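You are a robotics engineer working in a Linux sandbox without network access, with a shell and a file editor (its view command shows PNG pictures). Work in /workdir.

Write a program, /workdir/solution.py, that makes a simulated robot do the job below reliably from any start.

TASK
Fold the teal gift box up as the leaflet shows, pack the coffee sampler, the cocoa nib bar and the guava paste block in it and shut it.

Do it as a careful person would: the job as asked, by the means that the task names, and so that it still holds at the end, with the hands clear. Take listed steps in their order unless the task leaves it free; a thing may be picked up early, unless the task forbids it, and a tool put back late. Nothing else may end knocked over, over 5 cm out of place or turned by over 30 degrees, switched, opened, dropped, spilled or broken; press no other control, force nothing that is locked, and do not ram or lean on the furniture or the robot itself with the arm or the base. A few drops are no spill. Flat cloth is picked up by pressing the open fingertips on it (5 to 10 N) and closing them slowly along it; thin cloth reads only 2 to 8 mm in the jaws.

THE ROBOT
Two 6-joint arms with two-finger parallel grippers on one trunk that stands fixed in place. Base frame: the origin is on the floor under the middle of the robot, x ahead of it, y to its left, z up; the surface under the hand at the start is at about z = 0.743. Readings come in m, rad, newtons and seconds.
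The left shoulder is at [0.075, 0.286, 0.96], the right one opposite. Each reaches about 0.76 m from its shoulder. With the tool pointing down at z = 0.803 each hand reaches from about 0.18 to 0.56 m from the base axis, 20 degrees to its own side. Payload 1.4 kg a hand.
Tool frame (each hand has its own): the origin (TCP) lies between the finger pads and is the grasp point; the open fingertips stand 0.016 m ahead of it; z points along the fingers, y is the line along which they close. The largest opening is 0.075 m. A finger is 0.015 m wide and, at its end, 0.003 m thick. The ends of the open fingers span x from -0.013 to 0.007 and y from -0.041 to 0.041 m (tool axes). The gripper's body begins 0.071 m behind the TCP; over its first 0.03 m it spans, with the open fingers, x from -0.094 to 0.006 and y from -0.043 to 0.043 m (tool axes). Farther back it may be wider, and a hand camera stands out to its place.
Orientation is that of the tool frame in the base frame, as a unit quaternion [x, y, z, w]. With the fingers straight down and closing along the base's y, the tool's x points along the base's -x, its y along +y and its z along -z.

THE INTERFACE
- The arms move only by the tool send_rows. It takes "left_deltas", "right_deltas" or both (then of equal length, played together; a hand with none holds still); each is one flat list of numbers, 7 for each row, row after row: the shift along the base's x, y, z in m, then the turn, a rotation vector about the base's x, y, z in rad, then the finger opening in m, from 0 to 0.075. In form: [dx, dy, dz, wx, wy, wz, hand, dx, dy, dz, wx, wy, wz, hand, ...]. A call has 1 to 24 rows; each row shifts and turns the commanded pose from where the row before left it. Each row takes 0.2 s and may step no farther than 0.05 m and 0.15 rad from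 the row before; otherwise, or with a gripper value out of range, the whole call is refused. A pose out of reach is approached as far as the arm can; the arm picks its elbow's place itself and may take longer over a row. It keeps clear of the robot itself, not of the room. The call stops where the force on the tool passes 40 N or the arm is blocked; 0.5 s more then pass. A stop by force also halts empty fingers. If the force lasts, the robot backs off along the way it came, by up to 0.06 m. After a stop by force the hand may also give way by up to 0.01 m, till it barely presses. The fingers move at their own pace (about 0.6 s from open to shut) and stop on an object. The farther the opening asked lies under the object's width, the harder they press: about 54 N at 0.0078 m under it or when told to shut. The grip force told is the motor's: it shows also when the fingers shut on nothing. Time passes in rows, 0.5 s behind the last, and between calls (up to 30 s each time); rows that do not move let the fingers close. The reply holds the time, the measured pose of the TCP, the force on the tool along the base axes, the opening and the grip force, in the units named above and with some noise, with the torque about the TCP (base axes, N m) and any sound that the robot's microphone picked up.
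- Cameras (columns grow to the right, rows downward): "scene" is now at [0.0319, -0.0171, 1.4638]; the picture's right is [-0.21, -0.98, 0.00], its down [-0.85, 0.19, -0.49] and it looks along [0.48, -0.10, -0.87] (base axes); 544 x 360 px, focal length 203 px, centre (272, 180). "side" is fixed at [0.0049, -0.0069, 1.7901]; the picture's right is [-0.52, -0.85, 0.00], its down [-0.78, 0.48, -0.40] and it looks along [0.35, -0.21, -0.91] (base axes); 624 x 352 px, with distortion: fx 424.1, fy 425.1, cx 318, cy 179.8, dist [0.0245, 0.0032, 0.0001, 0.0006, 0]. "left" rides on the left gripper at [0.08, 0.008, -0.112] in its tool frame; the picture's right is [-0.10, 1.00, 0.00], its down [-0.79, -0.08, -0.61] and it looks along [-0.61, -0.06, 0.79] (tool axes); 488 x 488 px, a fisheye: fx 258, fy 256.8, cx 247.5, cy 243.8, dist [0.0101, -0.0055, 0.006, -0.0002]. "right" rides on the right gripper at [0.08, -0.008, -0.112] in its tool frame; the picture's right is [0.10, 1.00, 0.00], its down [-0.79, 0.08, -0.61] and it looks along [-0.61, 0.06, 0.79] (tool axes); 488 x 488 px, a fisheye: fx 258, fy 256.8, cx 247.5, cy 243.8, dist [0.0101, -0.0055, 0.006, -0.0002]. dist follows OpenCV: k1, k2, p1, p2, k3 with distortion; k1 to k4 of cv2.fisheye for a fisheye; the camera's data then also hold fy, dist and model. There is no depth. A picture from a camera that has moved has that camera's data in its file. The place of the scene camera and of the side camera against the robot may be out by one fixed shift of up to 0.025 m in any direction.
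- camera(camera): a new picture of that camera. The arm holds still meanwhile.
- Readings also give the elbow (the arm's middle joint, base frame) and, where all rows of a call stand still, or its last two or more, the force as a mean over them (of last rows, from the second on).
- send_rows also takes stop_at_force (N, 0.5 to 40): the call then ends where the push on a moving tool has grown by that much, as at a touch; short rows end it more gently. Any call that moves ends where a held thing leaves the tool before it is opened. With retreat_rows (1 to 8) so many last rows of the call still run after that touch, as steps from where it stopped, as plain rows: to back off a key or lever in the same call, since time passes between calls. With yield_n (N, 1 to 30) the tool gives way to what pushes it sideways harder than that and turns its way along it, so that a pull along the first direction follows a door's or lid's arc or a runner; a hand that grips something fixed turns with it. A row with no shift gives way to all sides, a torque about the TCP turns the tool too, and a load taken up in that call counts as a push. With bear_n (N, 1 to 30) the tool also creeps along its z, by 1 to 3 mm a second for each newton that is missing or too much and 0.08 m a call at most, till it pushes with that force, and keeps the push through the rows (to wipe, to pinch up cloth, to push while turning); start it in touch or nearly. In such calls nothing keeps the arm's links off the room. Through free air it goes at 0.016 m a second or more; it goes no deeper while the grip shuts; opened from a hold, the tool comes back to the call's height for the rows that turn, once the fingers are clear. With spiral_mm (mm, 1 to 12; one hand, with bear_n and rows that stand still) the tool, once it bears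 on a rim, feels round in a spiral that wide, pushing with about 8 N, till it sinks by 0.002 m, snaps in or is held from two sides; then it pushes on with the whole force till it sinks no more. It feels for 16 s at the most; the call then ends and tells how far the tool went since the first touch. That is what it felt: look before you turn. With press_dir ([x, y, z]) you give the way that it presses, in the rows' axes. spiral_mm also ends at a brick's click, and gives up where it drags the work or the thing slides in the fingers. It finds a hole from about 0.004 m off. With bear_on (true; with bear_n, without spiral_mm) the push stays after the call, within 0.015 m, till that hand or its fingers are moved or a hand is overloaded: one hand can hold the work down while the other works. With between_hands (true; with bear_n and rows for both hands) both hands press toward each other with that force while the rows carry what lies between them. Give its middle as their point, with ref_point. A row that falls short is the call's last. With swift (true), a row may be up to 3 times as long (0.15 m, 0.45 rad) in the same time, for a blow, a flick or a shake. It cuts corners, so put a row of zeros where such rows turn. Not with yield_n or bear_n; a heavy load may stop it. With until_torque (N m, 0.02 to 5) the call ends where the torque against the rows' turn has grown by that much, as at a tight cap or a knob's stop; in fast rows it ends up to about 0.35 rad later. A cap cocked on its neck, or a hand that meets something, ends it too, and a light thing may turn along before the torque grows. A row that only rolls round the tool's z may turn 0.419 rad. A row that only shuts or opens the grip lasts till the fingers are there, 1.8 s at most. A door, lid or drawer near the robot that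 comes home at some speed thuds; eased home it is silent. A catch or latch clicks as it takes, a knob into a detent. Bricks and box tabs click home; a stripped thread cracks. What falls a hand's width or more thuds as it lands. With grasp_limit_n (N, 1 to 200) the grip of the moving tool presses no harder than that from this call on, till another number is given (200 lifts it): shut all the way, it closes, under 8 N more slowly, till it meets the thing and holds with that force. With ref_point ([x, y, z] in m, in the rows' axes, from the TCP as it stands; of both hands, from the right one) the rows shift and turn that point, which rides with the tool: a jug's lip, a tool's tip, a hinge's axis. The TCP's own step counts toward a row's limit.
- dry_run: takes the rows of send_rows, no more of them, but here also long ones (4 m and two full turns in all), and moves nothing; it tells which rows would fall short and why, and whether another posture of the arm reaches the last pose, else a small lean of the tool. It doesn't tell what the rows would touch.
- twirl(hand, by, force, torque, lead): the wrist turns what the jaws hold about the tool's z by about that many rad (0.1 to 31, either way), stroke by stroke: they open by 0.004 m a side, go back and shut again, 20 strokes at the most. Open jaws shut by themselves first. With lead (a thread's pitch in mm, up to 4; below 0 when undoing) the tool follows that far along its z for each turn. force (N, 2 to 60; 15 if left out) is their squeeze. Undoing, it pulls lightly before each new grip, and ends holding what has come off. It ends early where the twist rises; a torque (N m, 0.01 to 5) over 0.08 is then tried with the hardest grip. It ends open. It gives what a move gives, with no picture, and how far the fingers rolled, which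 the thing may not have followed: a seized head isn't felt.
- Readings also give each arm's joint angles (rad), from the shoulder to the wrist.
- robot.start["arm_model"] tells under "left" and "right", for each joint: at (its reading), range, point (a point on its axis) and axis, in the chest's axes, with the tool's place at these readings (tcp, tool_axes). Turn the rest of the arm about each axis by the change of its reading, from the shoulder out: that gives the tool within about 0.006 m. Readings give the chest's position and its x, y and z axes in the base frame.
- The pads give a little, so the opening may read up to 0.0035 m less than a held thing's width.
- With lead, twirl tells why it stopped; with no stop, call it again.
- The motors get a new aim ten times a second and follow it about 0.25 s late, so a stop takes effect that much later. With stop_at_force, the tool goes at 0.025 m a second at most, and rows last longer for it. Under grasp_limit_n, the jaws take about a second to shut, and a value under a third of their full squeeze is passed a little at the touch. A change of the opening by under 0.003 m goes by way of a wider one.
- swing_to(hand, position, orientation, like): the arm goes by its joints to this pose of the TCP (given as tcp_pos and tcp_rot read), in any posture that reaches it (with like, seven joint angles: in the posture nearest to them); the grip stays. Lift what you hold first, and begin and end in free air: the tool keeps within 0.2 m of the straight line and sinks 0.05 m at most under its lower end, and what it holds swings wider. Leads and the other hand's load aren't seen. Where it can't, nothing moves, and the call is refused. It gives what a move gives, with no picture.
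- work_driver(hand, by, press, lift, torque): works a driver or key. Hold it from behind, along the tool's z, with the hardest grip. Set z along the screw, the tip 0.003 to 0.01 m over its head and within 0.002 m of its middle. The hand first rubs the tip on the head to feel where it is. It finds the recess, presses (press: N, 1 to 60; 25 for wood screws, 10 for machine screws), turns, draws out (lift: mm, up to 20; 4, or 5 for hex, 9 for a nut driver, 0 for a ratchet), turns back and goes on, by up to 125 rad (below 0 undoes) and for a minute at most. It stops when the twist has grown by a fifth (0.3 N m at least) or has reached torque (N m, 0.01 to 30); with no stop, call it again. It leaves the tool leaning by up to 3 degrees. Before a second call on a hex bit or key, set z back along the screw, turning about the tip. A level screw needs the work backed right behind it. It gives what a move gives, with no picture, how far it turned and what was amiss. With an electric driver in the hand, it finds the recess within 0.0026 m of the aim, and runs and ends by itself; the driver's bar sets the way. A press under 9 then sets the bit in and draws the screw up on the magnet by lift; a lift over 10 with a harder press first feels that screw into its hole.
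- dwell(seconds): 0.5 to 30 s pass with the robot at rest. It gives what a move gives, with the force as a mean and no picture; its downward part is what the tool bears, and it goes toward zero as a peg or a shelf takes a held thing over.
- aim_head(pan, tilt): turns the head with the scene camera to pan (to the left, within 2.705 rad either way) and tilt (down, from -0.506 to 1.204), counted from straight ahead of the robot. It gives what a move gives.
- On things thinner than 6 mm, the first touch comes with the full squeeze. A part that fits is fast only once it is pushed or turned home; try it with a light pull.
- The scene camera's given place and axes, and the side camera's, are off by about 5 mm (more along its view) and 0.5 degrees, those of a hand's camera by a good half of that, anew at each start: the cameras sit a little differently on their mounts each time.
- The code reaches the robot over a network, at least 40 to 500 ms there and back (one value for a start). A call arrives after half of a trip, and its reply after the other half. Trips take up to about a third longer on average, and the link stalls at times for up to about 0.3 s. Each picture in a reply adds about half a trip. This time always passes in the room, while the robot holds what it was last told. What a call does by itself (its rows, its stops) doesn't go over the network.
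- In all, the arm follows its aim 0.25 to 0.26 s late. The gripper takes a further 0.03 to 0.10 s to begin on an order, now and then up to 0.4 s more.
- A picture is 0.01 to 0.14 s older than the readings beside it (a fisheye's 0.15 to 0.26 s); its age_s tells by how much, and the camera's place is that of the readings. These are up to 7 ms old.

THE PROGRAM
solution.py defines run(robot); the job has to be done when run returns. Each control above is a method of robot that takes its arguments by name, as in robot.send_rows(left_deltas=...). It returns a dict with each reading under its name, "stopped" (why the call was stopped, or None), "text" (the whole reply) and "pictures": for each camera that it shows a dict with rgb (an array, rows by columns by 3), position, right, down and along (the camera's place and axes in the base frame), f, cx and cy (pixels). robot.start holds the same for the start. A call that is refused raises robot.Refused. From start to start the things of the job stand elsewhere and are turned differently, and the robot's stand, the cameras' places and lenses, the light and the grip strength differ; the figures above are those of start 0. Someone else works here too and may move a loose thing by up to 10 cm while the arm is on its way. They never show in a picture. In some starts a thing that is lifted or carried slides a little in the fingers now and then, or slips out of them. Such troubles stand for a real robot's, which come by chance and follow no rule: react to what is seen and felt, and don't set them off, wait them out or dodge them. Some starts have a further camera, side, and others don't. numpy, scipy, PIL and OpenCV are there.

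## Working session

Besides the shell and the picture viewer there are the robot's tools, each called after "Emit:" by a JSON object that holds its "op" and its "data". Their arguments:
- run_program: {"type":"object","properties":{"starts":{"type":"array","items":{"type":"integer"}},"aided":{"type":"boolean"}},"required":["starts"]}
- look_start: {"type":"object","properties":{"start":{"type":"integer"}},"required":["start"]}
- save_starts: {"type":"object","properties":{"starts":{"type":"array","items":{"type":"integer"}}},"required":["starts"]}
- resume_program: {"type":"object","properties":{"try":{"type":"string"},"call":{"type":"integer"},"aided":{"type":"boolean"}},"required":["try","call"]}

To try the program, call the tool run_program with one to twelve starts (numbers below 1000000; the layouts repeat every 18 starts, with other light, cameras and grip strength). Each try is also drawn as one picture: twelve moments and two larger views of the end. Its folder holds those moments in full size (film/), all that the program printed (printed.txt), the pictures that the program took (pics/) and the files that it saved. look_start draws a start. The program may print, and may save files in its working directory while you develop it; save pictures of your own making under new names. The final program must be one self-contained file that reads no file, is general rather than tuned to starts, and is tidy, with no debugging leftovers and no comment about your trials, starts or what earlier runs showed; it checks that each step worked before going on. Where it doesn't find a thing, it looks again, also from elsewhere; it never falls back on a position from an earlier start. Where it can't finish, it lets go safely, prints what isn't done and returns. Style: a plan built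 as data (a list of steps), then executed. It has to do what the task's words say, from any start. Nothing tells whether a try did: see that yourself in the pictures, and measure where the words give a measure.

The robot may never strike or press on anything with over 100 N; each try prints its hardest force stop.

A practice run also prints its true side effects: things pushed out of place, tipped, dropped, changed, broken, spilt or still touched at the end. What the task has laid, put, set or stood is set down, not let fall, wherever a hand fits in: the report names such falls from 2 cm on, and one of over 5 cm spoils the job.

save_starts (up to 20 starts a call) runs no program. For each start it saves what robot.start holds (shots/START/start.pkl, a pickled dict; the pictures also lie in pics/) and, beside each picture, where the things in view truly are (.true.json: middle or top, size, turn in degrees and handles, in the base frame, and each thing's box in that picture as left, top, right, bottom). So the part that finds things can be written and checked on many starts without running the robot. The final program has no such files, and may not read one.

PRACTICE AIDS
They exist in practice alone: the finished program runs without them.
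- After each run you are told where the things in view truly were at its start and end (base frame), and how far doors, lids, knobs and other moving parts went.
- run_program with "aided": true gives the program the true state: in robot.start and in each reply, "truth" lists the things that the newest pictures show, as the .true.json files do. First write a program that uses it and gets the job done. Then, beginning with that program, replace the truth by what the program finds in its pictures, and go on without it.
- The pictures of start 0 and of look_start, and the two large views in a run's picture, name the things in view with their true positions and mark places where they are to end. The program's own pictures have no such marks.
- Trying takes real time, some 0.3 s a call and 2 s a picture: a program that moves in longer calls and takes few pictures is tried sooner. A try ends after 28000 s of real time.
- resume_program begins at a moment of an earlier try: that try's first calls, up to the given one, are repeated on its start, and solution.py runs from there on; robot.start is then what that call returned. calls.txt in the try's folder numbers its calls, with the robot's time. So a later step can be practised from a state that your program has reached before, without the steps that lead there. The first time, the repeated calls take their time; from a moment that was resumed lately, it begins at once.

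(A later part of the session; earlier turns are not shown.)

```bash
cd /workdir; cat src/a_core.py
```

```text
from collections import namedtuple

import cv2
import numpy as np
from scipy.ndimage import map_coordinates
from scipy.spatial.transform import Rotation

# Lengths are in mm and the angles of poses and creases in degrees, except inside the arm model.
HANDS = ('left', 'right')
SIDE = {'left': -1, 'right': 1}
OTHER = {'left': 'right', 'right': 'left'}
TABLE = 743.0


class Trouble(Exception):
    """A step did not work out."""


# ---------------------------------------------------------------- rotations

def turn(w):
    return cv2.Rodrigues(np.asarray(w, float))[0]


def turn_of(R):
    return Rotation.from_matrix(R).as_rotvec()


def rot_x(deg):
    return turn([np.radians(deg), 0, 0])


def rot_y(deg):
    return turn([0, np.radians(deg), 0])


def rot_z(deg):
    return turn([0, 0, np.radians(deg)])


def wrap(deg):
    return (deg + 180) % 360 - 180


def sin(deg):
    return np.sin(np.radians(deg))


def cos(deg):
    return np.cos(np.radians(deg))


# ---------------------------------------------------------------- the arms

DOWN = np.diag([-1.0, 1, -1])
FLANGE = np.array([[0, 0, 1.0], [0, 1, 0], [-1, 0, 0]])
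UPPER_ARM, FOREARM, WRIST = 264.0, np.array([245.0, 0, 60]), 74.1
TCP = np.array([44, 0, 166.3])
LIMITS = np.array([[-2.58, 3.02], [-1.535, 2.059], [0.035, 3.054],
                   [-1.535, 1.535], [0.035, 3.106], [-2.059, 2.059]])
STIFFNESS = np.array([80, 80, 80, 10, 10, 10]) * 1e3      # N mm / rad
STICTION = np.array([4, 12, 9, 7, 7, 4]) * 1e-3           # rad


def arm_foot(hand):
    return np.array([60, -300 * SIDE[hand], 960.0])


def forward(hand, q):
    """The tool's place and axes, and a point and the axis of each joint."""
    s, foot = SIDE[hand], arm_foot(hand)
    R1 = turn([0, 0, s * q[0]])
    shoulder = foot + 20 * R1[:, 0]
    R2 = R1 @ turn([0, q[1], 0])
    elbow = shoulder + UPPER_ARM * R2[:, 2]
    R3 = R2 @ turn([0, q[2] - np.pi / 2, 0])
    bend = elbow + R3 @ FOREARM
    R4 = R3 @ turn([0, q[3], 0])
    wrist = bend + WRIST * R4[:, 0]
    R5 = R4 @ turn([0, 0, -s * (q[4] - np.pi / 2)])
    R = R5 @ turn([s * q[5], 0, 0]) @ FLANGE
    points = np.array([foot, shoulder, elbow, bend, wrist, wrist])
    axes = np.array([[0, 0, s], R1[:, 1], R1[:, 1], R1[:, 1], -s * R4[:, 2], s * R5[:, 0]])
    return wrist + R @ TCP, R, points, axes


def inverse(hand, p, R):
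    """Joint angles for a tool pose, and how far they are from the nearest limit."""
    s = SIDE[hand]
    wrist = p - R @ TCP - arm_foot(hand)
    bearing = np.arctan2(wrist[1], wrist[0])
    R1 = turn([0, 0, bearing])
    z = R1.T @ R[:, 2]
    swing = np.arcsin(np.clip(z[1], -1, 1))
    pitch = np.arctan2(-z[2], z[0])
    pitch += 2 * np.pi * (pitch < -1.5)
    u = np.hypot(wrist[0], wrist[1]) - 20 - WRIST * np.cos(pitch)
    v = wrist[2] + WRIST * np.sin(pitch)
    fore = np.linalg.norm(FOREARM)
    c = (u * u + v * v - UPPER_ARM ** 2 - fore ** 2) / (2 * UPPER_ARM * fore)
    e = np.arccos(np.clip(c, -1, 1))
    q2 = np.arctan2(u, v) - np.arctan2(fore * np.sin(e), UPPER_ARM + fore * np.cos(e))
    q3 = e + np.arctan2(FOREARM[2], FOREARM[0])
    rest = (R1 @ turn([0, pitch, 0]) @ turn([0, 0, swing])).T @ R @ FLANGE.T
    q = np.array([s * bearing, q2, q3, pitch - q2 - q3 + np.pi / 2, np.pi / 2 - s * swing,
                  s * np.arctan2(rest[2, 1], rest[1, 1])])
    return q, min((q - LIMITS[:, 0]).min(), (LIMITS[:, 1] - q).min(), 3 * (1 - c))


def weight_torques(hand, q):
    """Rough torques (N m) of the arm's own weight about its joints."""
    p, R, points, axes = forward(hand, q)
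    lumps = [((points[1] + points[2]) / 2, 1.0, 1), (points[2], 0.4, 1), ((points[2] + points[3]) / 2, 0.7, 2),
             (points[3], 0.4, 2), (points[4], 0.4, 3), (p - R @ [30, 0, 110], 0.7, 5)]
    return sum((np.cross(at - points, [0, 0, -9.81e-3 * kg]) * axes).sum(1) * (np.arange(6) <= last)
               for at, kg, last in lumps)


# The parts of an arm's error vector, with their usual values and spreads.
ZEROS, SAG, FOOT_SHIFT, FOOT_TILT, EYE_SHIFT, EYE_TILT = (slice(a, b) for a, b in (
    (0, 6), (6, 9), (9, 12), (12, 15), (15, 18), (18, 21)))
SCALE = 21
ARM_USUAL = np.r_[[0] * 6, [0.0015] * 3, [0] * 3, 0, -0.01, 0, [0] * 6, -0.007]
ARM_SPREAD = np.r_[[0.012] * 3, 0.035, 0.035, 0.06, [0.001] * 3, [6] * 3, [0.008] * 3, [2.5] * 3, [0.005] * 3, 0.004]


def joint_errors(errors, torques):
    return errors[ZEROS] + np.r_[0, errors[SAG] * torques[1:4], 0, 0]


def true_pose(hand, q, errors, torques):
    p, R = forward(hand, q + joint_errors(errors, torques))[:2]
    tilt, foot = turn(errors[FOOT_TILT]), arm_foot(hand)
    return tilt @ (p - foot) * (1 + errors[SCALE]) + foot + errors[FOOT_SHIFT], tilt @ R


def joints_for(hand, p, R, errors):
    """The joint readings at which the tool truly has this pose, and their margin to the limits."""
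    tilt, foot = turn(errors[FOOT_TILT]), arm_foot(hand)
    q, margin = inverse(hand, tilt.T @ (p - foot - errors[FOOT_SHIFT]) / (1 + errors[SCALE]) + foot, tilt.T @ R)
    q = q - joint_errors(errors, weight_torques(hand, q))
    return q, min(margin + 0.05, (q - LIMITS[:, 0]).min(), (LIMITS[:, 1] - q).min())


# A waypoint: the TCP's place and axes, the opening, the force to exert and its point in tool axes.
Way = namedtuple('Way', 'p R grip push point', defaults=(np.zeros(3), np.zeros(3)))


def fingertip(opening, finger):
    """A fingertip in tool axes; finger is +1 or -1 along the tool's y, or 0 for the middle."""
    return np.array([-2.5, finger * opening / 2, 16])


class Arms:
    """Moves the hands through waypoints, allowing for the arms' errors, stiction and softness."""

    def __init__(self, robot):
        self.robot = robot
        self.reply = dict(robot.start)
        self.errors = {h: ARM_USUAL for h in HANDS}
        self.sent, self.joints, self.slack, self.way = {}, {}, {}, {}
        self.trim = {h: np.zeros(3) for h in HANDS}
        for h in HANDS:
            self.restart(h, min(self.opening(h), 75))

    def reading(self, hand):
        return (np.array(self.reply[hand + '_tcp_pos']) * 1e3,
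                Rotation.from_quat(self.reply[hand + '_tcp_rot']).as_matrix())

    def opening(self, hand):
        return self.reply[hand + '_grip_width'] * 1e3

    def pose(self, hand):
        q = inverse(hand, *self.reading(hand))[0]
        return true_pose(hand, q, self.errors[hand], weight_torques(hand, q))

    def restart(self, hand, grip):
        self.sent[hand] = self.reading(hand)
        self.joints[hand] = inverse(hand, *self.sent[hand])[0]
        self.slack[hand] = np.zeros(6)
        self.way[hand] = Way(*self.pose(hand), grip)

    def reaches(self, hand, way, margin=0.03):
        return joints_for(hand, way.p, way.R, self.errors[hand])[1] > margin

    def rows(self, hand, ways):
        (p, R), rows = self.sent[hand], []
        for way in ways:
            self.trim[hand] *= np.exp(-np.linalg.norm(way.p - self.way[hand].p) / 150)
            self.way[hand] = way
            q = joints_for(hand, way.p + self.trim[hand], way.R, self.errors[hand])[0]
            self.slack[hand] = np.clip(self.slack[hand] + 10 * (q - self.joints[hand]), -STICTION, STICTION)
            self.joints[hand] = q
            tcp, axes_now, points, axes = forward(hand, q)
            give = np.cross(axes, tcp + axes_now @ way.point - points) @ way.push / STIFFNESS
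            aim = np.clip(q + self.slack[hand] + give, LIMITS[:, 0] + 0.01, LIMITS[:, 1] - 0.01)
            p_next, R_next = forward(hand, aim)[:2]
            shift, spin = p_next - p, turn_of(R_next @ R.T)
            share = min(1, 49 / (np.linalg.norm(shift) + 1e-9), 0.149 / (np.linalg.norm(spin) + 1e-9))
            rows += [*(shift * share / 1e3), *(spin * share), np.clip(way.grip, 0, 75) / 1e3]
            p, R = p + shift * share, turn(spin * share) @ R
        self.sent[hand] = (p, R)
        return [float(x) for x in rows]

    def move(self, paths, step=30, **options):
        """Plays {hand: waypoints}, the hands' n-th waypoints together."""
        dense = {h: [self.way[h]] for h in paths}
        for i in range(max(map(len, paths.values()))):
            ends = {h: (dense[h][-1], path[min(i, len(path) - 1)]) for h, path in paths.items()}
            n = 1 + int(max(max(np.linalg.norm(b.p - a.p) / step, np.linalg.norm(turn_of(b.R @ a.R.T)) / min(0.11, step / 150),
                                np.linalg.norm(b.push - a.push) / 8) for a, b in ends.values()))
            for h, (a, b) in ends.items():
                spin = turn_of(b.R @ a.R.T)
                dense[h] += [Way(a.p + (b.p - a.p) * t, turn(spin * t) @ a.R, b.grip,
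                                 a.push + (b.push - a.push) * t, a.point + (b.point - a.point) * t)
                             for t in np.arange(1, n + 1) / n]
        for h in paths:
            if not all(self.reaches(h, way, -0.02) for way in dense[h][1:]):
                raise Trouble(f'the {h} hand cannot reach')
        for i in range(1, len(dense[h]), 24):
            rows = {h + '_deltas': self.rows(h, dense[h][i:i + 24]) for h in paths}
            self.reply = self.robot.send_rows(**rows, **options)
            short = [h for h in paths if h + ' hand out of reach' in self.reply['text']]
            if self.reply['stopped'] or short:
                for h in HANDS if self.reply['stopped'] else short:
                    self.restart(h, self.way[h].grip)
                raise Trouble(self.reply['stopped'] or f'the {short[0]} hand fell short')

    def miss(self, hand, way):
        """From where a waypoint's fingertip is to where it should be."""
        p, R = self.pose(hand)
        return way.p + way.R @ way.point - p - R @ way.point

    def correct(self, *hands, most=15):
        """Adds what the hands now miss their waypoints by to their later aims."""
        for h in hands:
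            self.trim[h] = np.clip(self.trim[h] + self.miss(h, self.way[h]), -most, most)

    def settle(self, *hands, within=1.5, most=15):
        """Aims further until the hands have got to their last waypoints."""
        for _ in range(3):
            if max(np.linalg.norm(self.miss(h, self.way[h])) for h in hands) < within:
                break
            self.correct(*hands, most=most)
            self.move({h: [self.way[h]] for h in hands})

    def wait(self, seconds):
        self.reply = self.robot.dwell(seconds=seconds)
```

```bash
cd /workdir; cat src/b_see.py src/c_job.py src/d_steps.py
```

```text
# ---------------------------------------------------------------- cameras

class View:
    """A picture with the place and axes of its camera."""

    def __init__(self, data):
        self.lens = {key: data.get(key) for key in ('f', 'fy', 'cx', 'cy', 'dist', 'model')}
        self.at = np.array(data['position']) * 1e3
        self.axes = np.array([data['right'], data['down'], data['along']], float).T
        self.rgb = cv2.GaussianBlur(np.asarray(data['rgb'], np.float32), (0, 0), 0.7)
        red, green, blue = self.rgb.transpose(2, 0, 1)
        self.teal = (np.minimum(green, blue) - red) / (red + green + blue + 30)

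    def project(self, points, at=None, axes=None):
        q = (points - (self.at if at is None else at)) @ (self.axes if axes is None else axes)
        lens = self.lens
        if lens['model'] == 'fisheye':
            r = np.hypot(q[..., 0], q[..., 1]) + 1e-9
            angle = np.arctan2(r, q[..., 2])
            bounded = np.minimum(angle, 1.6) ** 2
            xy = q[..., :2] * (angle * np.polyval([*lens['dist'][::-1], 1], bounded) / r)[..., None]
        else:
            xy = q[..., :2] / np.maximum(q[..., 2:], 1)
        return xy * [lens['f'], lens['fy'] or lens['f']] + [lens['cx'], lens['cy']]

    def sample(self, image, pixels):
        return map_coordinates(image, [pixels[..., 1], pixels[..., 0]], order=1, cval=0)


# ---------------------------------------------------------------- the blank

# The box's frame: the origin is on the table under the middle of the base, X runs to the right,
# Y towards the lid and Z up. This is the right half of the flat blank's outline.
HALF_OUTLINE = [(0, -115.5), (7, -118.5), (10, -125.3), (94, -125.3), (94, -124), (126, -122), (150, -107.5),
                (150, -67), (147, -64), (147, -62.5), (162, -62.5), (162, -58.7), (230, -56), (230, 56),
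                (162, 58.7), (162, 62.5), (147, 62.5), (147, 64), (150, 67), (150, 107.5), (126, 122), (94, 124),
                (90, 128.5), (99, 131.5), (110, 137.5), (120, 147), (128, 157), (141, 179), (141, 219),
                (86.5, 238.5), (86.5, 245), (81, 246), (81, 286), (78.5, 295), (72, 301.5), (63, 304), (0, 304)]
OUTLINE = np.array(HALF_OUTLINE + [(-x, y) for x, y in HALF_OUTLINE[-2:0:-1]], float)


def oblong(x0, x1, y0, y1):
    return [(x0, y0), (x1, y0), (x1, y1), (x0, y1)]


def make_panels():
    """Each panel's parent, a point and the axis of its crease, and its outline in the flat blank."""
    tuck = [(81, 247), (81, 286), (78.5, 295), (72, 301.5), (63, 304)]
    ear = [(96, 64), (147, 64), (150, 67), (150, 107.5), (126, 122), (96, 124)]
    wing = [(88, 128.5), (99, 131.5), (110, 137.5), (120, 147), (128, 157), (141, 179), (141, 219), (88, 238)]
    panels = {'base': (None, None, None, oblong(-97, 97, -60.5, 60.5)),
              'front': ('base', (0, -61.5), (-1, 0, 0), oblong(-94, 94, -125.3, -62.5)),
              'back': ('base', (0, 61.5), (1, 0, 0), oblong(-94, 94, 62.5, 125.6)),
              'lid': ('back', (0, 126.6), (1, 0, 0), oblong(-86.3, 86.3, 127.6, 245.1)),
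              'tuck': ('lid', (0, 246.1), (1, 0, 0), tuck + [(-x, y) for x, y in tuck[::-1]])}
    for hand, s in SIDE.items():
        for name, parent, crease, outline in (
                ('front ear', 'front', 95, [(x, -y) for x, y in ear[::-1]]), ('back ear', 'back', 95, ear),
                ('wing', 'lid', 87.2, wing), ('outer', 'base', 98.1, oblong(99, 162.2, -62.5, 62.5)),
                ('top', f'{hand} outer', 163.2, oblong(164, 169.2, -58.7, 58.7)),
                ('inner', f'{hand} top', 170, [(171, -58.7), (230, -56), (230, 56), (171, 58.7)])):
            panels[f'{hand} {name}'] = (parent, (s * crease, 0), (0, -s, 0), [(s * x, y) for x, y in outline[::s]])
    return panels


PANELS = make_panels()


def folded(folds):
    """For each panel, the turn and the shift that take its flat points (Z = 0 in the card's middle) to the box's frame."""
    frames = {'base': (np.eye(3), np.array([0, 0, 1.5]))}
    for name, (parent, crease, axis, _) in list(PANELS.items())[1:]:
        (R, t), bend = frames[parent], turn(np.radians(folds.get(name, 0)) * np.array(axis))
        frames[name] = (R @ bend, t + R @ (np.eye(3) - bend) @ [*crease, 0])
    return frames


def edge_points(polygon, step=4):
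    """Points along an anticlockwise polygon's sides, and the outward normal at each."""
    points, normals = [], []
    for a, b in zip(polygon, np.roll(polygon, -1, 0)):
        length = np.linalg.norm(b - a)
        n = int(length / step) if length >= 6 else 0
        points += [a + (b - a) * (i + 0.5) / n for i in range(n)]
        normals += [np.array([b[1] - a[1], a[0] - b[0]]) / length] * n
    return np.array(points), np.array(normals)


def frame(place):
    """Origin and axes of a frame on the table, given as x, y and turn."""
    return np.array([place[0], place[1], TABLE]), rot_z(place[2])


def search_blank(view):
    """The flat blank's rough place, from matching its shape to the table as seen from above."""
    cell, size = 6, 55
    x, y = np.meshgrid(np.arange(-200, 1000, cell), np.arange(-700, 700, cell))
    teal = view.sample(view.teal, view.project(np.stack([x, y, np.full_like(x, TABLE)], -1)))
    votes = (teal > 0.08).astype(np.float32) - (teal < -0.06)
    best = (-np.inf, None)
    for yaw in range(-180, 180, 3):
        shape = np.zeros((2 * size + 1,) * 2, np.float32)
        cv2.fillPoly(shape, [np.int32(np.round(OUTLINE @ rot_z(yaw)[:2, :2].T / cell + size))], 1)
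        shape = 2 * shape - cv2.dilate(shape, np.ones((9, 9)))
        match = cv2.matchTemplate(votes, shape, cv2.TM_CCORR) / np.abs(shape).sum()
        i, j = np.unravel_index(match.argmax(), match.shape)
        if match[i, j] > best[0]:
            best = (match[i, j], np.array([x[i + size, j + size], y[i + size, j + size], yaw], float))
    return best


def teal_edges(view, pixels, normals, reach):
    """How far along each normal the nearest change from teal to wood lies, and where there is one."""
    offsets = np.arange(-reach - 3, reach + 3.01, 0.5)
    v = view.sample(view.teal, pixels[:, None] + offsets[:, None] * normals[:, None])
    drop = np.where((v[:, :-12] > 0.07) & (v[:, 12:] < -0.05), v[:, 4:-8] - v[:, 8:-4], 0)
    k = drop.argmax(1)
    window = v[np.arange(len(k))[:, None], k[:, None] + np.arange(13)]
    share = np.clip((window - window[:, -1:]) / (window[:, :1] - window[:, -1:] + 1e-6), 0, 1)
    return offsets[k] + share[:, 1:].sum(1) * 0.5 + 0.25, drop.max(1) > 0.06


def fit_camera(view, at, axes, spread, reaches):
    """The camera's shift and tilt against the flat blank, their covariance and the count of edge points that fit."""
    points, outward = edge_points(OUTLINE)
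    points, outward = np.c_[points, np.full(len(points), 3)], np.c_[outward, np.zeros(len(points))]
    prior, change = np.linalg.inv(spread), np.zeros(6)

    def project(d, what=points):
        return view.project(what, at + d[:3], turn(d[3:]) @ axes)

    for reach in reaches:
        pixels = project(change)
        along = project(change, points + np.cross([0, 0, 1], outward)) - pixels
        normals = along[:, ::-1] * [1, -1] / (np.linalg.norm(along, axis=1)[:, None] + 1e-9)
        normals *= np.sign(((project(change, points + outward) - pixels) * normals).sum(1))[:, None]
        miss, seen = teal_edges(view, pixels, normals, reach)
        slope = np.stack([((project(change + d) - pixels) * normals).sum(1) / 1e-4 for d in np.eye(6) * 1e-4], 1)
        miss, slope, step = miss[seen], slope[seen], np.zeros(6)
        for _ in range(6):
            weight = 0.4 / (1 + ((miss - slope @ step) / max(reach / 4, 0.6)) ** 2) ** 2
            information = slope.T @ (slope * weight[:, None]) + prior
            step = np.linalg.solve(information, slope.T @ (weight * miss) - prior @ change)
        change = change + step
    good = np.abs(miss - slope @ step) < 1
    return change, np.linalg.inv(information), good.sum(), good.mean() if len(good) else 0


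class Sight:
    """Keeps the box's place and the errors of the arms and cameras, as one Kalman filter."""

    PART = {'box': slice(0, 3), 'scene': slice(3, 9), 'left': slice(9, 31), 'right': slice(31, 53)}
    JITTER = np.diag([1.0] * 3 + [0.004] * 3) ** 2

    def __init__(self, arms):
        self.arms = arms
        self.state = np.r_[np.zeros(9), ARM_USUAL, ARM_USUAL]
        self.spread = np.diag(np.r_[1, 1, 1, [13] * 3, [0.008] * 3, ARM_SPREAD, ARM_SPREAD]) ** 2
        self.place = self.state[self.PART['box']]
        self.folds = dict.fromkeys(list(PANELS)[1:], 0.0)
        arms.errors = {h: self.state[self.PART[h]] for h in HANDS}

    def take(self, camera):
        """A new view, and a function that gives its camera's true pose for a state."""
        view = View(self.arms.robot.camera(camera=camera)['pictures'][camera])
        at, axes, part = view.at, view.axes, self.PART[camera]
        if camera == 'scene':
            def pose(state):
                return at + state[part][:3], turn(state[part][3:]) @ axes
        else:
            p, R = self.arms.reading(camera)
            q = inverse(camera, p, R)[0]
            torques = weight_torques(camera, q)

            def pose(state):
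                e = state[part]
                p_true, R_true = true_pose(camera, q, e, torques)
                return p_true + R_true @ (R.T @ (at - p) + e[EYE_SHIFT]), R_true @ turn(e[EYE_TILT]) @ R.T @ axes
        view.at, view.axes = pose(self.state)
        return view, pose

    def box_moved(self, mm, deg):
        self.spread[:3] = self.spread[:, :3] = 0
        self.spread[:3, :3] = np.diag([mm, mm, deg]) ** 2

    def learn(self, view, pose):
        """Improves the state from a view of the flat blank. False if the view doesn't fit."""
        def in_box(state):
            (origin, B), (at, axes) = frame(state[:3]), pose(state)
            return B.T @ (at - origin), B.T @ axes

        at, axes = in_box(self.state)
        nudged = [in_box(self.state + d) for d in np.eye(len(self.state)) * 1e-4]
        H = np.array([np.r_[p - at, turn_of(R @ axes.T)] for p, R in nudged]).T / 1e-4
        expected = H @ self.spread @ H.T + self.JITTER
        change, left, count, share = fit_camera(view, at, axes, expected, (35, 25, 15, 8, 5, 3, 3))
        gain = self.spread @ H.T @ np.linalg.inv(expected)
        self.note = (count, round(share, 2), change[:3].round(1), np.degrees(change[3:]).round(1))
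        if count < 40 or share < 0.6:
            return False
        self.state += gain @ change
        self.spread -= gain @ (expected - left) @ gain.T
        view.at, view.axes = pose(self.state)
        return True


# ---------------------------------------------------------------- the job

class Job:
    def __init__(self, robot):
        self.robot = robot
        self.arms = Arms(robot)
        self.sight = Sight(self.arms)

    def way(self, hand, X, Y, Z, lean=0, roll=0, nod=0, yaw=0, gap=0, finger=0, push=(0, 0, 0), grip=None,
            place=None, floor=0):
        """A waypoint for a fingertip in the box's frame, with X counted towards the hand's own side.

        At roll 0 the fingers close along X, at roll 90 along Y; finger +1 is the outer or the far one.
        With lean the wrist goes to the hand's own side, with nod away from the lid.
        """
        s = SIDE[hand]
        origin, B = frame(self.sight.place if place is None else place)
        R = B @ rot_z(s * yaw) @ rot_x(nod) @ rot_y(s * lean) @ rot_z(90 + s * roll) @ DOWN
        point = fingertip(gap, -s * finger)
        p = origin + B @ [s * X, Y, Z] - R @ point
        lowest = p[2] + R[2] @ fingertip(0, 0) - np.abs(R[2, :2]) @ [6.5, gap / 2 + 2]
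        p[2] += max(TABLE + floor - lowest, 0)
        return Way(p, R, gap if grip is None else grip, B @ np.multiply(push, [s, 1, 1]), point)

    def behind(self, hand, panel, spot, folds, force=0, off=4.5, **how):
        """A waypoint for a fingertip on the outer face of a panel, at a spot of the flat blank, pushing it."""
        mirror = np.array([SIDE[hand], 1, 1])
        R, t = folded({**self.sight.folds, **folds})[panel]
        return self.way(hand, *(mirror * (R @ (mirror * [*spot, -off]) + t)), push=mirror * R[:, 2] * force, **how)

    def tip(self, hand, finger=0):
        """Where a fingertip is, in the terms of way()."""
        s = SIDE[hand]
        (origin, B), (p, R) = frame(self.sight.place), self.arms.pose(hand)
        return B.T @ (p + R @ fingertip(self.arms.opening(hand), -s * finger) - origin) * [s, 1, 1]

    def go(self, hand, *ways, **options):
        return self.arms.move({hand: ways}, **options)

    def both(self, *specs, **options):
        """Both hands through mirrored waypoints."""
        return self.arms.move({h: [self.way(h, *at, **how) for at, how in specs] for h in HANDS}, **options)

    def park(self):
        self.both(((290, 0, 200), dict(gap=75, place=(300, 0, -90))), step=45)

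    def find_blank(self):
        self.robot.aim_head(pan=0, tilt=1.05)
        view, pose = self.sight.take('scene')
        match, self.sight.place[:] = search_blank(view)
        self.sight.box_moved(25, 4)
        self.sight.learn(view, pose)

    def calibrate(self, specs, place=None):
        for at, how in specs:
            self.both((at, dict(gap=75, place=place, **how)), step=45)
            for h in HANDS:
                self.sight.learn(*self.sight.take(h))


def pinch_up(job, hand, X, Y, span, rise, hold=0, **how):
    """Starts a flat flap: one fingertip holds the card behind the crease, the other takes the flap's edge along."""
    def at(Z, press=0, share=0, gap=75, grip=75):
        tilt = {key: -np.sign(value) * 2.3 * (share == 0) + value * share for key, value in rise.items()}
        return job.way(hand, X, Y, Z, gap=gap, grip=grip, push=(0, 0, -press), floor=-9, **how, **tilt)

    job.go(hand, at(90), at(20))
    job.go(hand, at(9), step=10)
    job.arms.settle(hand)
    job.go(hand, at(-1), at(-1), at(3, 22), step=10)
    rep(job, 'land', hand, how['finger'])  #D
    job.go(hand, at(3, 22, 0, span, 0), at(3, 22, 0, span, 0), grasp_limit_n=15)
    rep(job, 'shut', hand, how['finger'])  #D
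    job.go(hand, at(3, 22, 1, span, 0))
    rep(job, 'risen', hand, how['finger'])  #D
    if hold:
        job.arms.wait(hold)
    job.go(hand, at(4, 5, 1, span), at(6, 0, 0.9), at(12, 0, 0.5), at(50, 0, 0.3))
    rep(job, 'rest', hand, how['finger'])  #D
```

```bash
cd /workdir/dev; for f in dbg.py s1.py s2.py s3.py s4.py; do echo "#### $f"; cat $f; done
```

```text
#### dbg.py


import pickle, base64, zlib, traceback
np.set_printoptions(precision=1, suppress=True, linewidth=220)
_LOG = []
def log(*a):
    if not _LOG: _LOG.append(open('log.txt', 'w'))
    _LOG[0].write(' '.join(str(x) for x in a) + '\n'); _LOG[0].flush()
class Spy:
    def __init__(s, robot, n0=0):
        s.rb = robot; s.start = robot.start; s.Refused = robot.Refused; s.last = dict(robot.start); s.n = n0; s.k = 0; s.tag = ''; s.job = None; s.rec = []
    def __getattr__(s, name):
        def call(**k):
            s.n += 1
            r = getattr(s.rb, name)(**k); s.last = {**s.last, **r}
            if name == 'camera':
                s.k += 1; c = k['camera']; d = dict(s.last); d['pictures'] = {c: r['pictures'][c]}
                if s.job: d['state'] = s.job.sight.state.copy(); d['spread'] = s.job.sight.spread.copy(); d['folds'] = dict(getattr(s.job.sight, 'folds', {}))
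                pickle.dump(d, open(f'shot{s.k:03d}_{s.tag}_{c}.pkl', 'wb'))
            else:
                note = [l[:110] for l in r['text'].split('\n') if l and not l.startswith(('time', 'left_', 'right_', 'chest', 'head', 'left joints', 'right joints', 'stops so far'))]
                if note: log(f"  !{s.n} t={s.last['time']:.0f}", *note)
            return r
        return call
def truth(j): return {t['name'].replace('teal gift box ', ''): t for t in j.robot.last.get('truth') or []}
def true_place(j):
    b = truth(j).get('teal gift box'); return b and np.array([b['centre'][0] * 1e3, b['centre'][1] * 1e3, b['yaw']])
def rep(j, tag='', hand=None, finger=0):
    T = truth(j); b = T.get('teal gift box'); sh = lambda n: ''.join(w[0] for w in n.split()).upper() if ' ' in n else n
    pos = f"{hand[0]}{j.tip(hand, finger).round().astype(int)} g{j.arms.opening(hand):.0f} F{(frame(j.sight.place)[1].T @ j.robot.last[hand + '_force']).round().astype(int)}" if hand else ''
    log(f"{j.robot.n} {tag}", pos, b and f"box{true_place(j).astype(int)}" + (f" tilt{b['tilt']} z{b['centre'][2]}" if b['tilt'] else ''), ' '.join(f"{sh(n)}={t['now']:.0f}" for n, t in sorted(T.items()) if 'now' in t and abs(t['now']) > 1.5))
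def gauge(j): j.gauge = j.sight.place - true_place(j); log('gauge', j.gauge)
def cheat(j):
    if true_place(j) is not None: j.sight.place[:] = true_place(j) + j.gauge
    for n, t in truth(j).items():
        k = n.replace(' wall top', ' top').replace(' wall', '').replace('lid wing', 'wing').replace(' flap', '')
        if k in j.sight.folds and 'now' in t: j.sight.folds[k] = t['now']
def look(j, tag):
    j.both(((150, -10, 170), dict(gap=75, lean=25, roll=80)), step=45)
    for h in HANDS: snap(j, h, tag); cheat(j)
    j.both(((300, -20, 170), dict(gap=75, roll=30)), step=45); snap(j, 'scene', tag); cheat(j); rep(j, 'look ' + tag)
def snap(j, cam, tag): j.robot.tag = tag; j.robot.camera(camera=cam); j.robot.tag = ''
def save(j, name):
    a = j.arms; d = {k: v for k, v in j.__dict__.items() if k not in ('robot', 'arms', 'sight')}
    e = {k: v for k, v in j.sight.__dict__.items() if k not in ('arms', 'place')}
    st = dict(n=j.robot.n, job=d, sight=e, sent=a.sent, joints=a.joints, slack=a.slack, way={h: tuple(w) for h, w in a.way.items()}, reply={k: v for k, v in j.robot.last.items() if k != 'pictures'})
    pickle.dump(st, open(f'state_{name}.pkl', 'wb')); log(f'== state {name} at call {j.robot.n} t={j.robot.last["time"]:.0f}')
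STATE = None
def begin(robot):
    spy = Spy(robot)
    st = STATE and pickle.loads(zlib.decompress(base64.b64decode(STATE)))
    if st: spy.start = {**st['reply'], **robot.start}; spy.last = dict(spy.start); spy.n = st['n']
    j = Job(spy); spy.job = j
    if st:
        j.__dict__.update(st['job']); j.sight.state[:] = st['sight'].pop('state'); j.sight.__dict__.update(st['sight']); a = j.arms
        a.sent, a.joints, a.slack, a.way = st['sent'], st['joints'], st['slack'], {h: Way(*w) for h, w in st['way'].items()}
    return j
def run(robot):
    j = begin(robot)
    try: main(j)
    except Exception as e:
        log('EXC', repr(e)[:150], [f'{f.name}:{f.lineno}' for f in traceback.extract_tb(e.__traceback__)][1:])
        for h in HANDS: rep(j, 'exc', h, -1); log('   other finger', j.tip(h, 1)); snap(j, h, 'exc')
        snap(j, 'scene', 'exc')
    log('end t=', j.robot.last['time'])
#### s1.py

def ear_pinch(job, end, left):
    """Raises a wall by its right ear, gripped by the edges. Returns the way out."""
    def pinch(Z, press=0, nod=-4, gap=75, grip=75):
        return job.way('right', 118, end * 53.5, Z, roll=90, nod=end * nod, finger=-end, gap=gap, grip=grip, push=(0, 0, -press), floor=-9)
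    rise = next(n for n in range(50, 0, -2) if job.arms.reaches('right', pinch(3, 0, n, 62), 0.15)); log('rise', rise)
    job.arms.move({'right': [pinch(90), pinch(20)], 'left': [left]})
    job.go('right', pinch(9), step=10); job.arms.settle('right')
    job.go('right', pinch(0), pinch(0), pinch(3, 22), step=10); rep(job, 'land', 'right', -end)
    job.go('right', *[pinch(3, 22, -4, 70, 0)] * 2, grasp_limit_n=15); rep(job, 'shut', 'right', -end)
    job.go('right', pinch(3, 20, 10, 66, 0), pinch(3, 11, 30, 62, 0), pinch(3, 8, rise, 62, 0)); rep(job, 'risen', 'right', -end)
    return rise, [pinch(4, 4, rise, 62), pinch(6, 0, rise), job.way('right', 135, end * 25, 40 + 30 * (end > 0), roll=90, nod=end * (rise - 15), finger=-end, gap=75), job.way('right', 230, 0, 130, roll=90, lean=20, gap=75)]

def front_wall(job, top=149):
    hand = 'left'; place = np.array([job.sight.place[0], 0, -90]); near = np.array([min(place[0], 330), 0, -90])
    def at(a, gap=0, r=35, out=0, press=0, place=None):
        return job.way(hand, 55 + max(r - 60, 0) * 0.3, -61.5 - r * cos(a) - out * sin(a), 1.5 + r * sin(a) - out * cos(a), lean=42, roll=90, nod=90 - a, grip=gap, push=(0, 0, -press), place=place)
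    a0 = np.interp(place[0], [300, 330, 365], [80, 72, 63])
    rise, leave = ear_pinch(job, -1, at(90, 75, 110, 25)); out = np.clip(64 * sin(a0 - rise) - 16, 0, 20)
    job.go(hand, at(a0 + 5, 75, 80, out + 10), at(a0, 75, 35, out), step=20); job.arms.settle(hand); rep(job, 'in', hand)
    job.go(hand, at(a0, 50, 35, out), at(a0, 25, 35, out * 0.6), at(a0, 0, 35), at(a0, 0, 35), grasp_limit_n=200); rep(job, 'grip', hand)
    job.go('right', *leave); rep(job, 'let go', hand)
    job.go(hand, at(90, r=46), at(90, r=46, place=near), step=15); job.sight.place[:] = near; job.arms.settle(hand); rep(job, '90', hand)
    job.go(hand, at(90, r=32), at(90, r=32), step=5); rep(job, 'down', hand); r = np.clip(job.tip(hand)[2] - 1, 30, 46); job.arms.trim[hand][:] = 0
    job.go(hand, *[at(a, r=r, press=(a - 90) / 30) for a in (105, 120, 135, top)]); rep(job, 'over', hand)
    job.arms.wait(10)
    job.go(hand, *[at(a, r=r) for a in (135, 120, 105, 88)]); rep(job, 'back', hand)
    job.go(hand, at(88, r=r + 7), at(88, r=r + 7, place=place), step=15); job.sight.place[:] = place; job.arms.settle(hand); job.go(hand, at(88, r=r)); rep(job, 'placed', hand)
    job.go(hand, *[at(88, 45, r)] * 3, at(88, 45, 110)); rep(job, 'rest', hand)

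def back_wall(job, top=149):
    over = np.array([400, 0, -90]); start = 62
    def grip(hand, angle, gap=0, back=0, press=0, out=0, place=None, up=0):
        r = 43 + up + max(back - 50, 0) * 0.5
        return job.way(hand, 133 + back, 61.5 + r * cos(angle) + out * sin(angle), 1.5 + r * sin(angle) - out * cos(angle) + np.interp(angle, [70, 90], [0, 1]),
                       lean=52, roll=90, nod=angle - 90, grip=gap, push=(0, 0, -press), place=place)
    job.go('left', job.way('left', 200, -20, 150, lean=40, roll=90, gap=75))
    rise, leave = ear_pinch(job, 1, grip('left', start + 10, 75, 110))
    job.go('left', grip('left', start, 75, 45), grip('left', start, 75), step=15); rep(job, 'in', 'left')
    job.go('left', *[grip('left', start)] * 2, grasp_limit_n=200); rep(job, 'grip', 'left')
    job.go('right', *leave); rep(job, 'let go', 'left')
    job.arms.move({'left': [grip('left', 88)], 'right': [grip('right', 88, 75, 110)]}); rep(job, '88', 'left')
    job.go('right', grip('right', 88, 75), step=15)
    job.go('right', *[grip('right', 88)] * 2, grasp_limit_n=200); rep(job, 'both', 'right'); save(job, 'both')
    job.go('left', *[grip('left', 88, 25)] * 3); job.go('left', *[grip('left', 88)] * 2); rep(job, 'regrip', 'left')
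    job.arms.move({h: [grip(h, 88, up=3), grip(h, 88, up=3, place=over)] for h in HANDS}, step=15); job.sight.place[:] = over; rep(job, 'moved', 'right')
    job.arms.move({h: [grip(h, a, press=(a - 88) / 30) for a in (105, 120, 135, top)] for h in HANDS}); rep(job, 'over', 'right')
    job.arms.wait(10)
    job.arms.move({h: [grip(h, b) for b in (130, 115, 100, 86)] for h in HANDS}); rep(job, 'back', 'right')
    job.arms.move({h: [grip(h, 86, 50)] * 3 + [grip(h, 86, 50, 70)] for h in HANDS}); rep(job, 'rest', 'right')
#### s2.py

def ramp(x, xs, **lists):
    return {key: np.interp(x, xs, ys) for key, ys in lists.items()}

def holder(job, hand, X, Y, force, lean=40, nod=0):
    def at(Z, press=0, floor=3):
        return job.way(hand, X + max(Z, 0) * 0.3, Y - max(Z, 0) * sin(nod), Z, lean=lean, roll=90, nod=nod, floor=floor, push=(0, 0, -press))
    return [at(110), at(20)], [at(-9, 0, -1), at(-9, 0, -1), at(0, force)], [at(0), at(30), at(110)]

EAR_TILTS = {1: dict(lean=[50, 50, 50, 49, 47, 40, 30, 30], nod=[8, 8, 15, 14, 20, 30, 30, 30], roll=[0, 10, 55, 78, 80, 80, 80, 80]),
             -1: dict(lean=[30, 33, 46, 48, 48, 48, 46, 40], nod=[32, 32, 22, 12, 3, 0, 0, -8], roll=[80, 80, 80, 80, 80, 75, 62, 60])}
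def ear(job, hand, end, top=152):
    name = f"{hand} {'front' if end < 0 else 'back'} ear"
    def how(a): return ramp(a, [0, 25, 55, 80, 100, 115, 130, 145], **EAR_TILTS[end])
    def at(a, r=44, h=None, force=None, off=6):
        h = h or np.interp(a, [0, 75, 150], [17, 30, 13])
        return job.behind(hand, name, (95 + r, end * (61.5 + h)), {name: a}, np.clip(a / 45, 0, 9) if force is None else force, off, **how(a))
    job.go(hand, job.way(hand, 220, end * 60, 100, **how(0)), at(-15, 85, 25, 0, 9), at(-18, h=20, force=0, off=9))
    for a in (30, 60, 90, 120, 136, top):
        job.go(hand, at(a - 15), at(a), step=10); rep(job, f'{end}:{a}', hand)
    job.arms.wait(10)
    job.go(hand, at(130, h=16), at(110, h=18), at(90, h=20, force=0), at(72, h=22, force=0), job.way(hand, 190, end * 15, 80, **how(72)), step=12); rep(job, 'rest', hand)

def both_ears(job, hand):
    def at(X, gap, Z=14, force=0):
        return job.way(hand, X, 0, Z, lean=42, roll=90, nod=4, gap=gap, push=(-force, 0, 0))
    job.go(hand, at(190, 60, 70), at(155, 60, 22))
    for X, gap in ((125, 56), (110, 40), (95, 32), (75, 40), (62, 56), (58, 75)):
        job.go(hand, at(X, gap, force=2), at(X, gap, force=2), step=10); rep(job, f'X{X}', hand)
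    job.arms.settle(hand); job.arms.wait(10)
    job.go(hand, at(58, 40), at(58, 10), at(58, 10, 30), at(70, 10, 75), at(150, 10, 100), step=10); rep(job, 'rest2', hand)

def ears(job, hand):
    come, press, leave = holder(job, OTHER[hand], 45, 0, 12, lean=32, nod=10)
    job.go(OTHER[hand], *come); job.go(OTHER[hand], *press, step=10)
    ear(job, hand, 1); ear(job, hand, -1)
    job.go(OTHER[hand], *leave)

def roll(job, hand, pause=None):
    come, press, leave = holder(job, OTHER[hand], 45, 0, 12, lean=32)
    T = range(8)
    def at(t, spot=212, force=None, off=4):
        outer, bend = np.interp(t, T, [0, 25, 55, 85, 90, 90, 90, 90]), np.interp(t, T, [0, 32, 50, 70, 100, 130, 155, 175])
        folds = {f'{hand} outer': outer, f'{hand} top': bend / 2, f'{hand} inner': bend / 2}
        how = ramp(t, T, nod=[12, 20, 25, 25, 25, 25, 25, 25], lean=[56, 50, 32, 12, 3, 0, 0, 0], gap=[0, 0, 0, 0, 62, 52, 34, 18], force=[0, 1, 1.5, 2, 2.5, 2, 1, 0])
        if force is not None: how['force'] = force
        return job.behind(hand, f'{hand} inner', (spot, -5), folds, off=off, finger=-1, floor=5, **how)
    job.arms.move({hand: [at(0, 255, off=-90), at(0, 250, off=-20)], OTHER[hand]: come}); job.go(OTHER[hand], *press, step=10)
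    job.go(hand, at(0, 245, off=-3), at(0, off=-3), step=10); rep(job, 'under', hand, -1)
    for t in range(1, 8):
        job.go(hand, at(t - 0.5), at(t), step=10); rep(job, f'roll{t}', hand, -1)
        if pause: pause(t)
    w = job.way(hand, 94.5, -5, 22, nod=25, grip=0)
    job.go(hand, w, w, w, grasp_limit_n=200); rep(job, 'click', hand, -1)
    job.go(hand, *[w._replace(grip=30)] * 3, job.way(hand, 94.5, -40, 100, nod=25, grip=30)); rep(job, 'rest', hand, -1)
    job.go(OTHER[hand], *leave)
#### s3.py

def drag(job, goal, press=10):
    """Both hands press on the flat blank and slide it to a new place."""
    start = job.sight.place.copy(); change = np.r_[goal[:2] - start[:2], wrap(goal[2] - start[2])]
    def spot(hand, t):
        return start[:2] + 1.15 * change[:2] * t + rot_z(change[2] * (t - 0.5))[:2, :2] @ [0, -SIDE[hand] * 100]
    def at(hand, t, Z, force=0, pull=0, floor=0):
        x, y = spot(hand, t); along = spot(hand, t + 0.01) - (x, y); along /= np.linalg.norm(along)
        way = job.way(hand, 0, 0, Z, nod=np.interp(x, [450, 600], [0, 30]), lean=8, place=(x, y, -90), floor=floor)
        return way._replace(push=np.r_[along * force * pull, -force])
    job.arms.move({h: [at(h, 0, 90), at(h, 0, 12)] for h in HANDS}, step=45)
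    job.arms.move({h: [at(h, 0, -1, floor=-9), at(h, 0, 3, press)] for h in HANDS}, step=10)
    job.arms.move({h: [at(h, t, 3, press, 0.35) for t in np.linspace(0, 1, 5)] for h in HANDS}, step=12); job.arms.settle(*HANDS, within=4); rep(job, 'slid', 'right')
    job.arms.move({h: [at(h, 1, 3, press)] for h in HANDS})
    for h in HANDS: job.arms.trim[h][:] = 0
    job.arms.move({h: [at(h, 1, 6), at(h, 1, 20), at(h, 1, 90)] for h in HANDS})
    job.sight.place[:] = start + change


def pinch(job, hand, X, Y, axis, sign, most, length, now, hold=9, meanwhile=None, low=-3.2, **how):
    span, press = 7 + length * cos(now), np.interp(now, [4, 18], [20, 12])
    def at(Z, press=0, tilt=low, gap=75, grip=None):
        return job.way(hand, X, Y, Z, gap=gap, grip=grip, push=(0, 0, -press), floor=-9, **{axis: sign * tilt}, **how)
    rise = next(n for n in range(most, 0, -2) if job.arms.reaches(hand, at(3, 0, n, span), 0.1))
    job.go(hand, at(90), at(25))
    job.go(hand, at(9), step=10); job.arms.settle(hand)
    job.go(hand, at(-1), at(-1), at(3, press), step=10); rep(job, 'land', hand, how['finger'])
    grip = span - 15
    job.go(hand, *[at(3, press, low, span, grip)] * 4, grasp_limit_n=15); gap = job.arms.opening(hand); rep(job, f'shut {grip:.0f}', hand, how['finger'])
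    job.go(hand, at(3, press, 8, gap, grip), at(3, 10, rise, gap - 3, grip), step=10 if now > 8 else 30); rep(job, f'risen {rise}', hand, how['finger'])
    if now > 22 and sign < 0:
        gap, grip = grip - 8, grip - 12; job.go(hand, *[at(3, 10, rise, gap, grip)] * 2); rep(job, 'more', hand, how['finger'])
    if meanwhile: meanwhile(now + rise - 8)
    else: job.arms.wait(hold)
    low = rise if meanwhile else max(rise - 0.4 * (now + rise) - 2, 0); out = at(3, 0, low); out = out._replace(p=out.p - out.R[:, 2] * 30 + [0, 0, 25])
    job.go(hand, at(3, 10, low, gap, grip), step=10)
    job.go(hand, at(3, 10, low, (gap + 75) / 2), *[at(3, 10, low)] * 2, at(4, 0, low), out, at(80, 0, low * 0.4)); rep(job, 'rest', hand, how['finger'])
    job.arms.trim[hand][:] = 0

def leave(job, hand):
    way = job.arms.way[hand]; job.go(hand, way._replace(p=way.p + [0, 0, 70]), job.way(hand, 260, -30, 170, gap=75), step=40)

def front_wall(job, top=149):
    hand = 'left'; near = np.array([332, 0, -90]); far = np.array([400, 0, -90])
    def at(a, gap=0, r=35, out=0, press=0, place=None):
        return job.way(hand, 55 + max(r - 60, 0) * 0.3, -61.5 - r * cos(a) - out * sin(a), 1.5 + r * sin(a) - out * cos(a), lean=42, roll=90, nod=90 - a, grip=gap, push=(0, 0, -press), place=place)
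    a0 = min(job.sight.folds['front'] + 30, 88)
    job.go(hand, at(90, 75, 120, 25), at(a0, 75, 85, 12), at(a0, 75, 42, 12), step=20); job.arms.settle(hand); rep(job, 'in', hand)
    job.go(hand, at(a0, 50, 42, 12), at(a0, 25, 40, 6), at(a0, 0, 36), at(a0, 0, 36), grasp_limit_n=200); rep(job, 'grip', hand)
    job.go(hand, at(90, r=46), at(90, r=46, place=near), step=15); job.sight.place[:] = near; job.arms.settle(hand); rep(job, '90', hand)
    job.go(hand, at(90, r=32), at(90, r=32), step=5); rep(job, 'down', hand); r = np.clip(job.tip(hand)[2] - 1, 30, 46); job.arms.trim[hand][:] = 0
    job.go(hand, *[at(a, r=r, press=(a - 90) / 8) for a in (105, 120, 135, top)]); rep(job, 'over', hand)
    job.arms.wait(10)
    job.go(hand, *[at(a, r=r) for a in (135, 120, 105, 88)]); rep(job, 'back', hand)
    job.go(hand, *[at(88, 45, r)] * 3, at(88, 45, 110)); rep(job, 'rest', hand)

def back_wall(job, top=148):
    over = np.array([410, 0, -90]); start = np.clip(job.sight.folds['back'] + 28, 62, 88)
    def grip(hand, angle, gap=0, back=0, press=0, out=0, place=None, up=0):
        r = 43 + up + max(back - 50, 0) * 0.5
        return job.way(hand, 133 + back, 61.5 + r * cos(angle) + out * sin(angle), 1.5 + r * sin(angle) - out * cos(angle) + np.interp(angle, [70, 90], [0, 1]),
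                       lean=52, roll=90, nod=angle - 90, grip=gap, push=(0, 0, -press), place=place)
    def both(*specs, **k): job.arms.move({h: [grip(h, *s) if type(s) is tuple else grip(h, **s) for s in specs] for h in HANDS}, **k)
    def take(angle):
        job.go('left', grip('left', angle, 75, 45), grip('left', angle, 75), step=15); rep(job, 'in', 'left')
        job.go('left', *[grip('left', angle)] * 2, grasp_limit_n=200); rep(job, 'grip', 'left')
    job.go('left', job.way('left', 220, -20, 150, lean=40, roll=90, gap=75), grip('left', 80, 75, 100))
    pinch(job, 'right', 118, 53.5, 'nod', 1, 52, 62, job.sight.folds['back'], meanwhile=take, roll=90, finger=-1); rep(job, 'let go', 'left')
    job.arms.move({'left': [grip('left', 88)], 'right': [job.way('right', 220, 20, 130, lean=30, roll=90, gap=75), grip('right', 88, 75, 100)]}); rep(job, '88', 'left')
    job.go('right', grip('right', 88, 75), step=15)
    job.go('right', *[grip('right', 88)] * 2, grasp_limit_n=200); rep(job, 'both', 'right')
    job.go('left', *[grip('left', 88, 25)] * 3, *[grip('left', 88)] * 4); rep(job, 'regrip', 'left')
    both(dict(angle=88, up=3), dict(angle=88, up=3, place=over), step=15); job.sight.place[:] = over; rep(job, 'moved', 'right')
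    both(*[(a, 0, 0, (a - 88) / 30) for a in (105, 120, 135, top)]); rep(job, 'over', 'right')
    job.arms.wait(10)
    both((130,), (115,), (100,), (86,)); rep(job, 'back', 'right')
    both(*[(86, 50)] * 3, (86, 50, 70)); rep(job, 'rest', 'right')
#### s4.py
def ear_grip(job, hand, end, grip=50, up=0, wall=90, press=0):
    inward, high = 40, 24
    Y, Z = 61.5 + high * cos(wall) - inward * sin(wall), 1.5 + high * sin(wall) + inward * cos(wall)
    nod = (40 if end > 0 else 22) - end * (90 - wall)
    return job.way(hand, 94, end * Y - up * sin(nod) * 0.6, Z + up, nod=nod, grip=grip, push=(0, 0, -press))
def square(job):
    ends = {'left': 1, 'right': -1}; walls = {'left': job.sight.folds['back'], 'right': job.sight.folds['front']}
    def both(*specs, **k): job.arms.move({h: [ear_grip(job, h, ends[h], **{'wall': walls[h], **s}) for s in specs] for h in HANDS}, **k)
    both(dict(up=90), dict(up=45)); job.arms.settle(*HANDS); both(dict(), step=15); job.arms.settle(*HANDS); rep(job, 'in', 'left'); rep(job, 'in', 'right')
    both(*[dict(grip=0)] * 4, grasp_limit_n=200); rep(job, 'grip', 'left'); rep(job, 'grip', 'right')
    both(dict(grip=0, wall=91, press=3), dict(grip=0, wall=92, press=6), step=8); rep(job, 'up', 'left'); rep(job, 'up', 'right')
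    job.go('right', *[ear_grip(job, 'right', -1, 40)] * 3, ear_grip(job, 'right', -1, 40, 70)); rep(job, 'off', 'right')
def roll(job, hand):
    T = range(8)
    def at(t, off=4, **own):
        outer, bend = np.interp(t, T, [0, 25, 55, 85, 90, 90, 90, 90]), np.interp(t, T, [0, 32, 42, 52, 62, 95, 125, 150])
        folds = {f'{hand} outer': outer, f'{hand} top': max(bend - 50, bend / 4), f'{hand} inner': min(50, bend * 0.75)}
        how = {**ramp(t, T, nod=[12, 20, 25, 25, 25, 25, 25, 25], lean=[56, 50, 32, 15, 12, 3, 0, 0], gap=[0, 0, 0, 0, 44, 48, 44, 34],
                      force=[0, 1, 1.5, 2, 2.5, 3, 3, 2], spot=[212, 212, 204, 194, 194, 200, 208, 216]), **own}
        return job.behind(hand, f'{hand} inner', (how.pop('spot'), -5), folds, off=off, finger=-1, floor=8, **how)
    job.go(hand, at(0, -90, spot=255), at(0, -20, spot=250))
    job.go(hand, at(0, -3, spot=245), at(0, -3), step=10); rep(job, 'under', hand, -1)
    for t in range(1, 8):
        job.go(hand, at(t - 0.5), at(t), step=8); rep(job, f'roll{t}', hand, -1)
    job.arms.wait(4); rep(job, 'waited', hand, -1); home(job, hand)
def home(job, hand):
    def at(Z, gap, f=0, grip=None, Y=22, nod=42): return job.way(hand, 100 + (gap - 10) / 6, Y, Z, nod=nod, gap=gap, grip=grip, finger=1, push=(0, 0, -f))
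    job.go(hand, at(24, 32, Y=10, nod=35), at(24, 26), step=8); rep(job, 'deep', hand, 1)
    job.go(hand, at(24, 18), *[at(24, 10, grip=0)] * 7, grasp_limit_n=9); rep(job, 'squeezed', hand, 1)
    for f in (0, 8, 15, 22):
        job.go(hand, at(16, 10, f, 0), at(16, 10, f, 0)); rep(job, f'palm{f}', hand, 1)
        if 'click' in job.arms.reply['text']: break
    job.go(hand, at(16, 10, 22, 0)); rep(job, 'more', hand, 1)
    job.go(hand, *[at(18, 10, 4, 0)] * 2, grasp_limit_n=30)
def let_go(job, hand):
    w = job.arms.way[hand]; w = w._replace(grip=32, push=np.zeros(3))
    job.go(hand, w, w, w, w._replace(p=w.p - w.R[:, 2] * 80)); rep(job, 'rest', hand, -1)
def ears(job, hand):
    come, press, leave = holder(job, OTHER[hand], 45, 0, 12, lean=32, nod=10)
    job.go(OTHER[hand], *come); job.go(OTHER[hand], *press, step=10)
    ear(job, hand, 1, 142); cheat(job); ear(job, hand, -1, 140); cheat(job)
    job.go(OTHER[hand], *leave)
```

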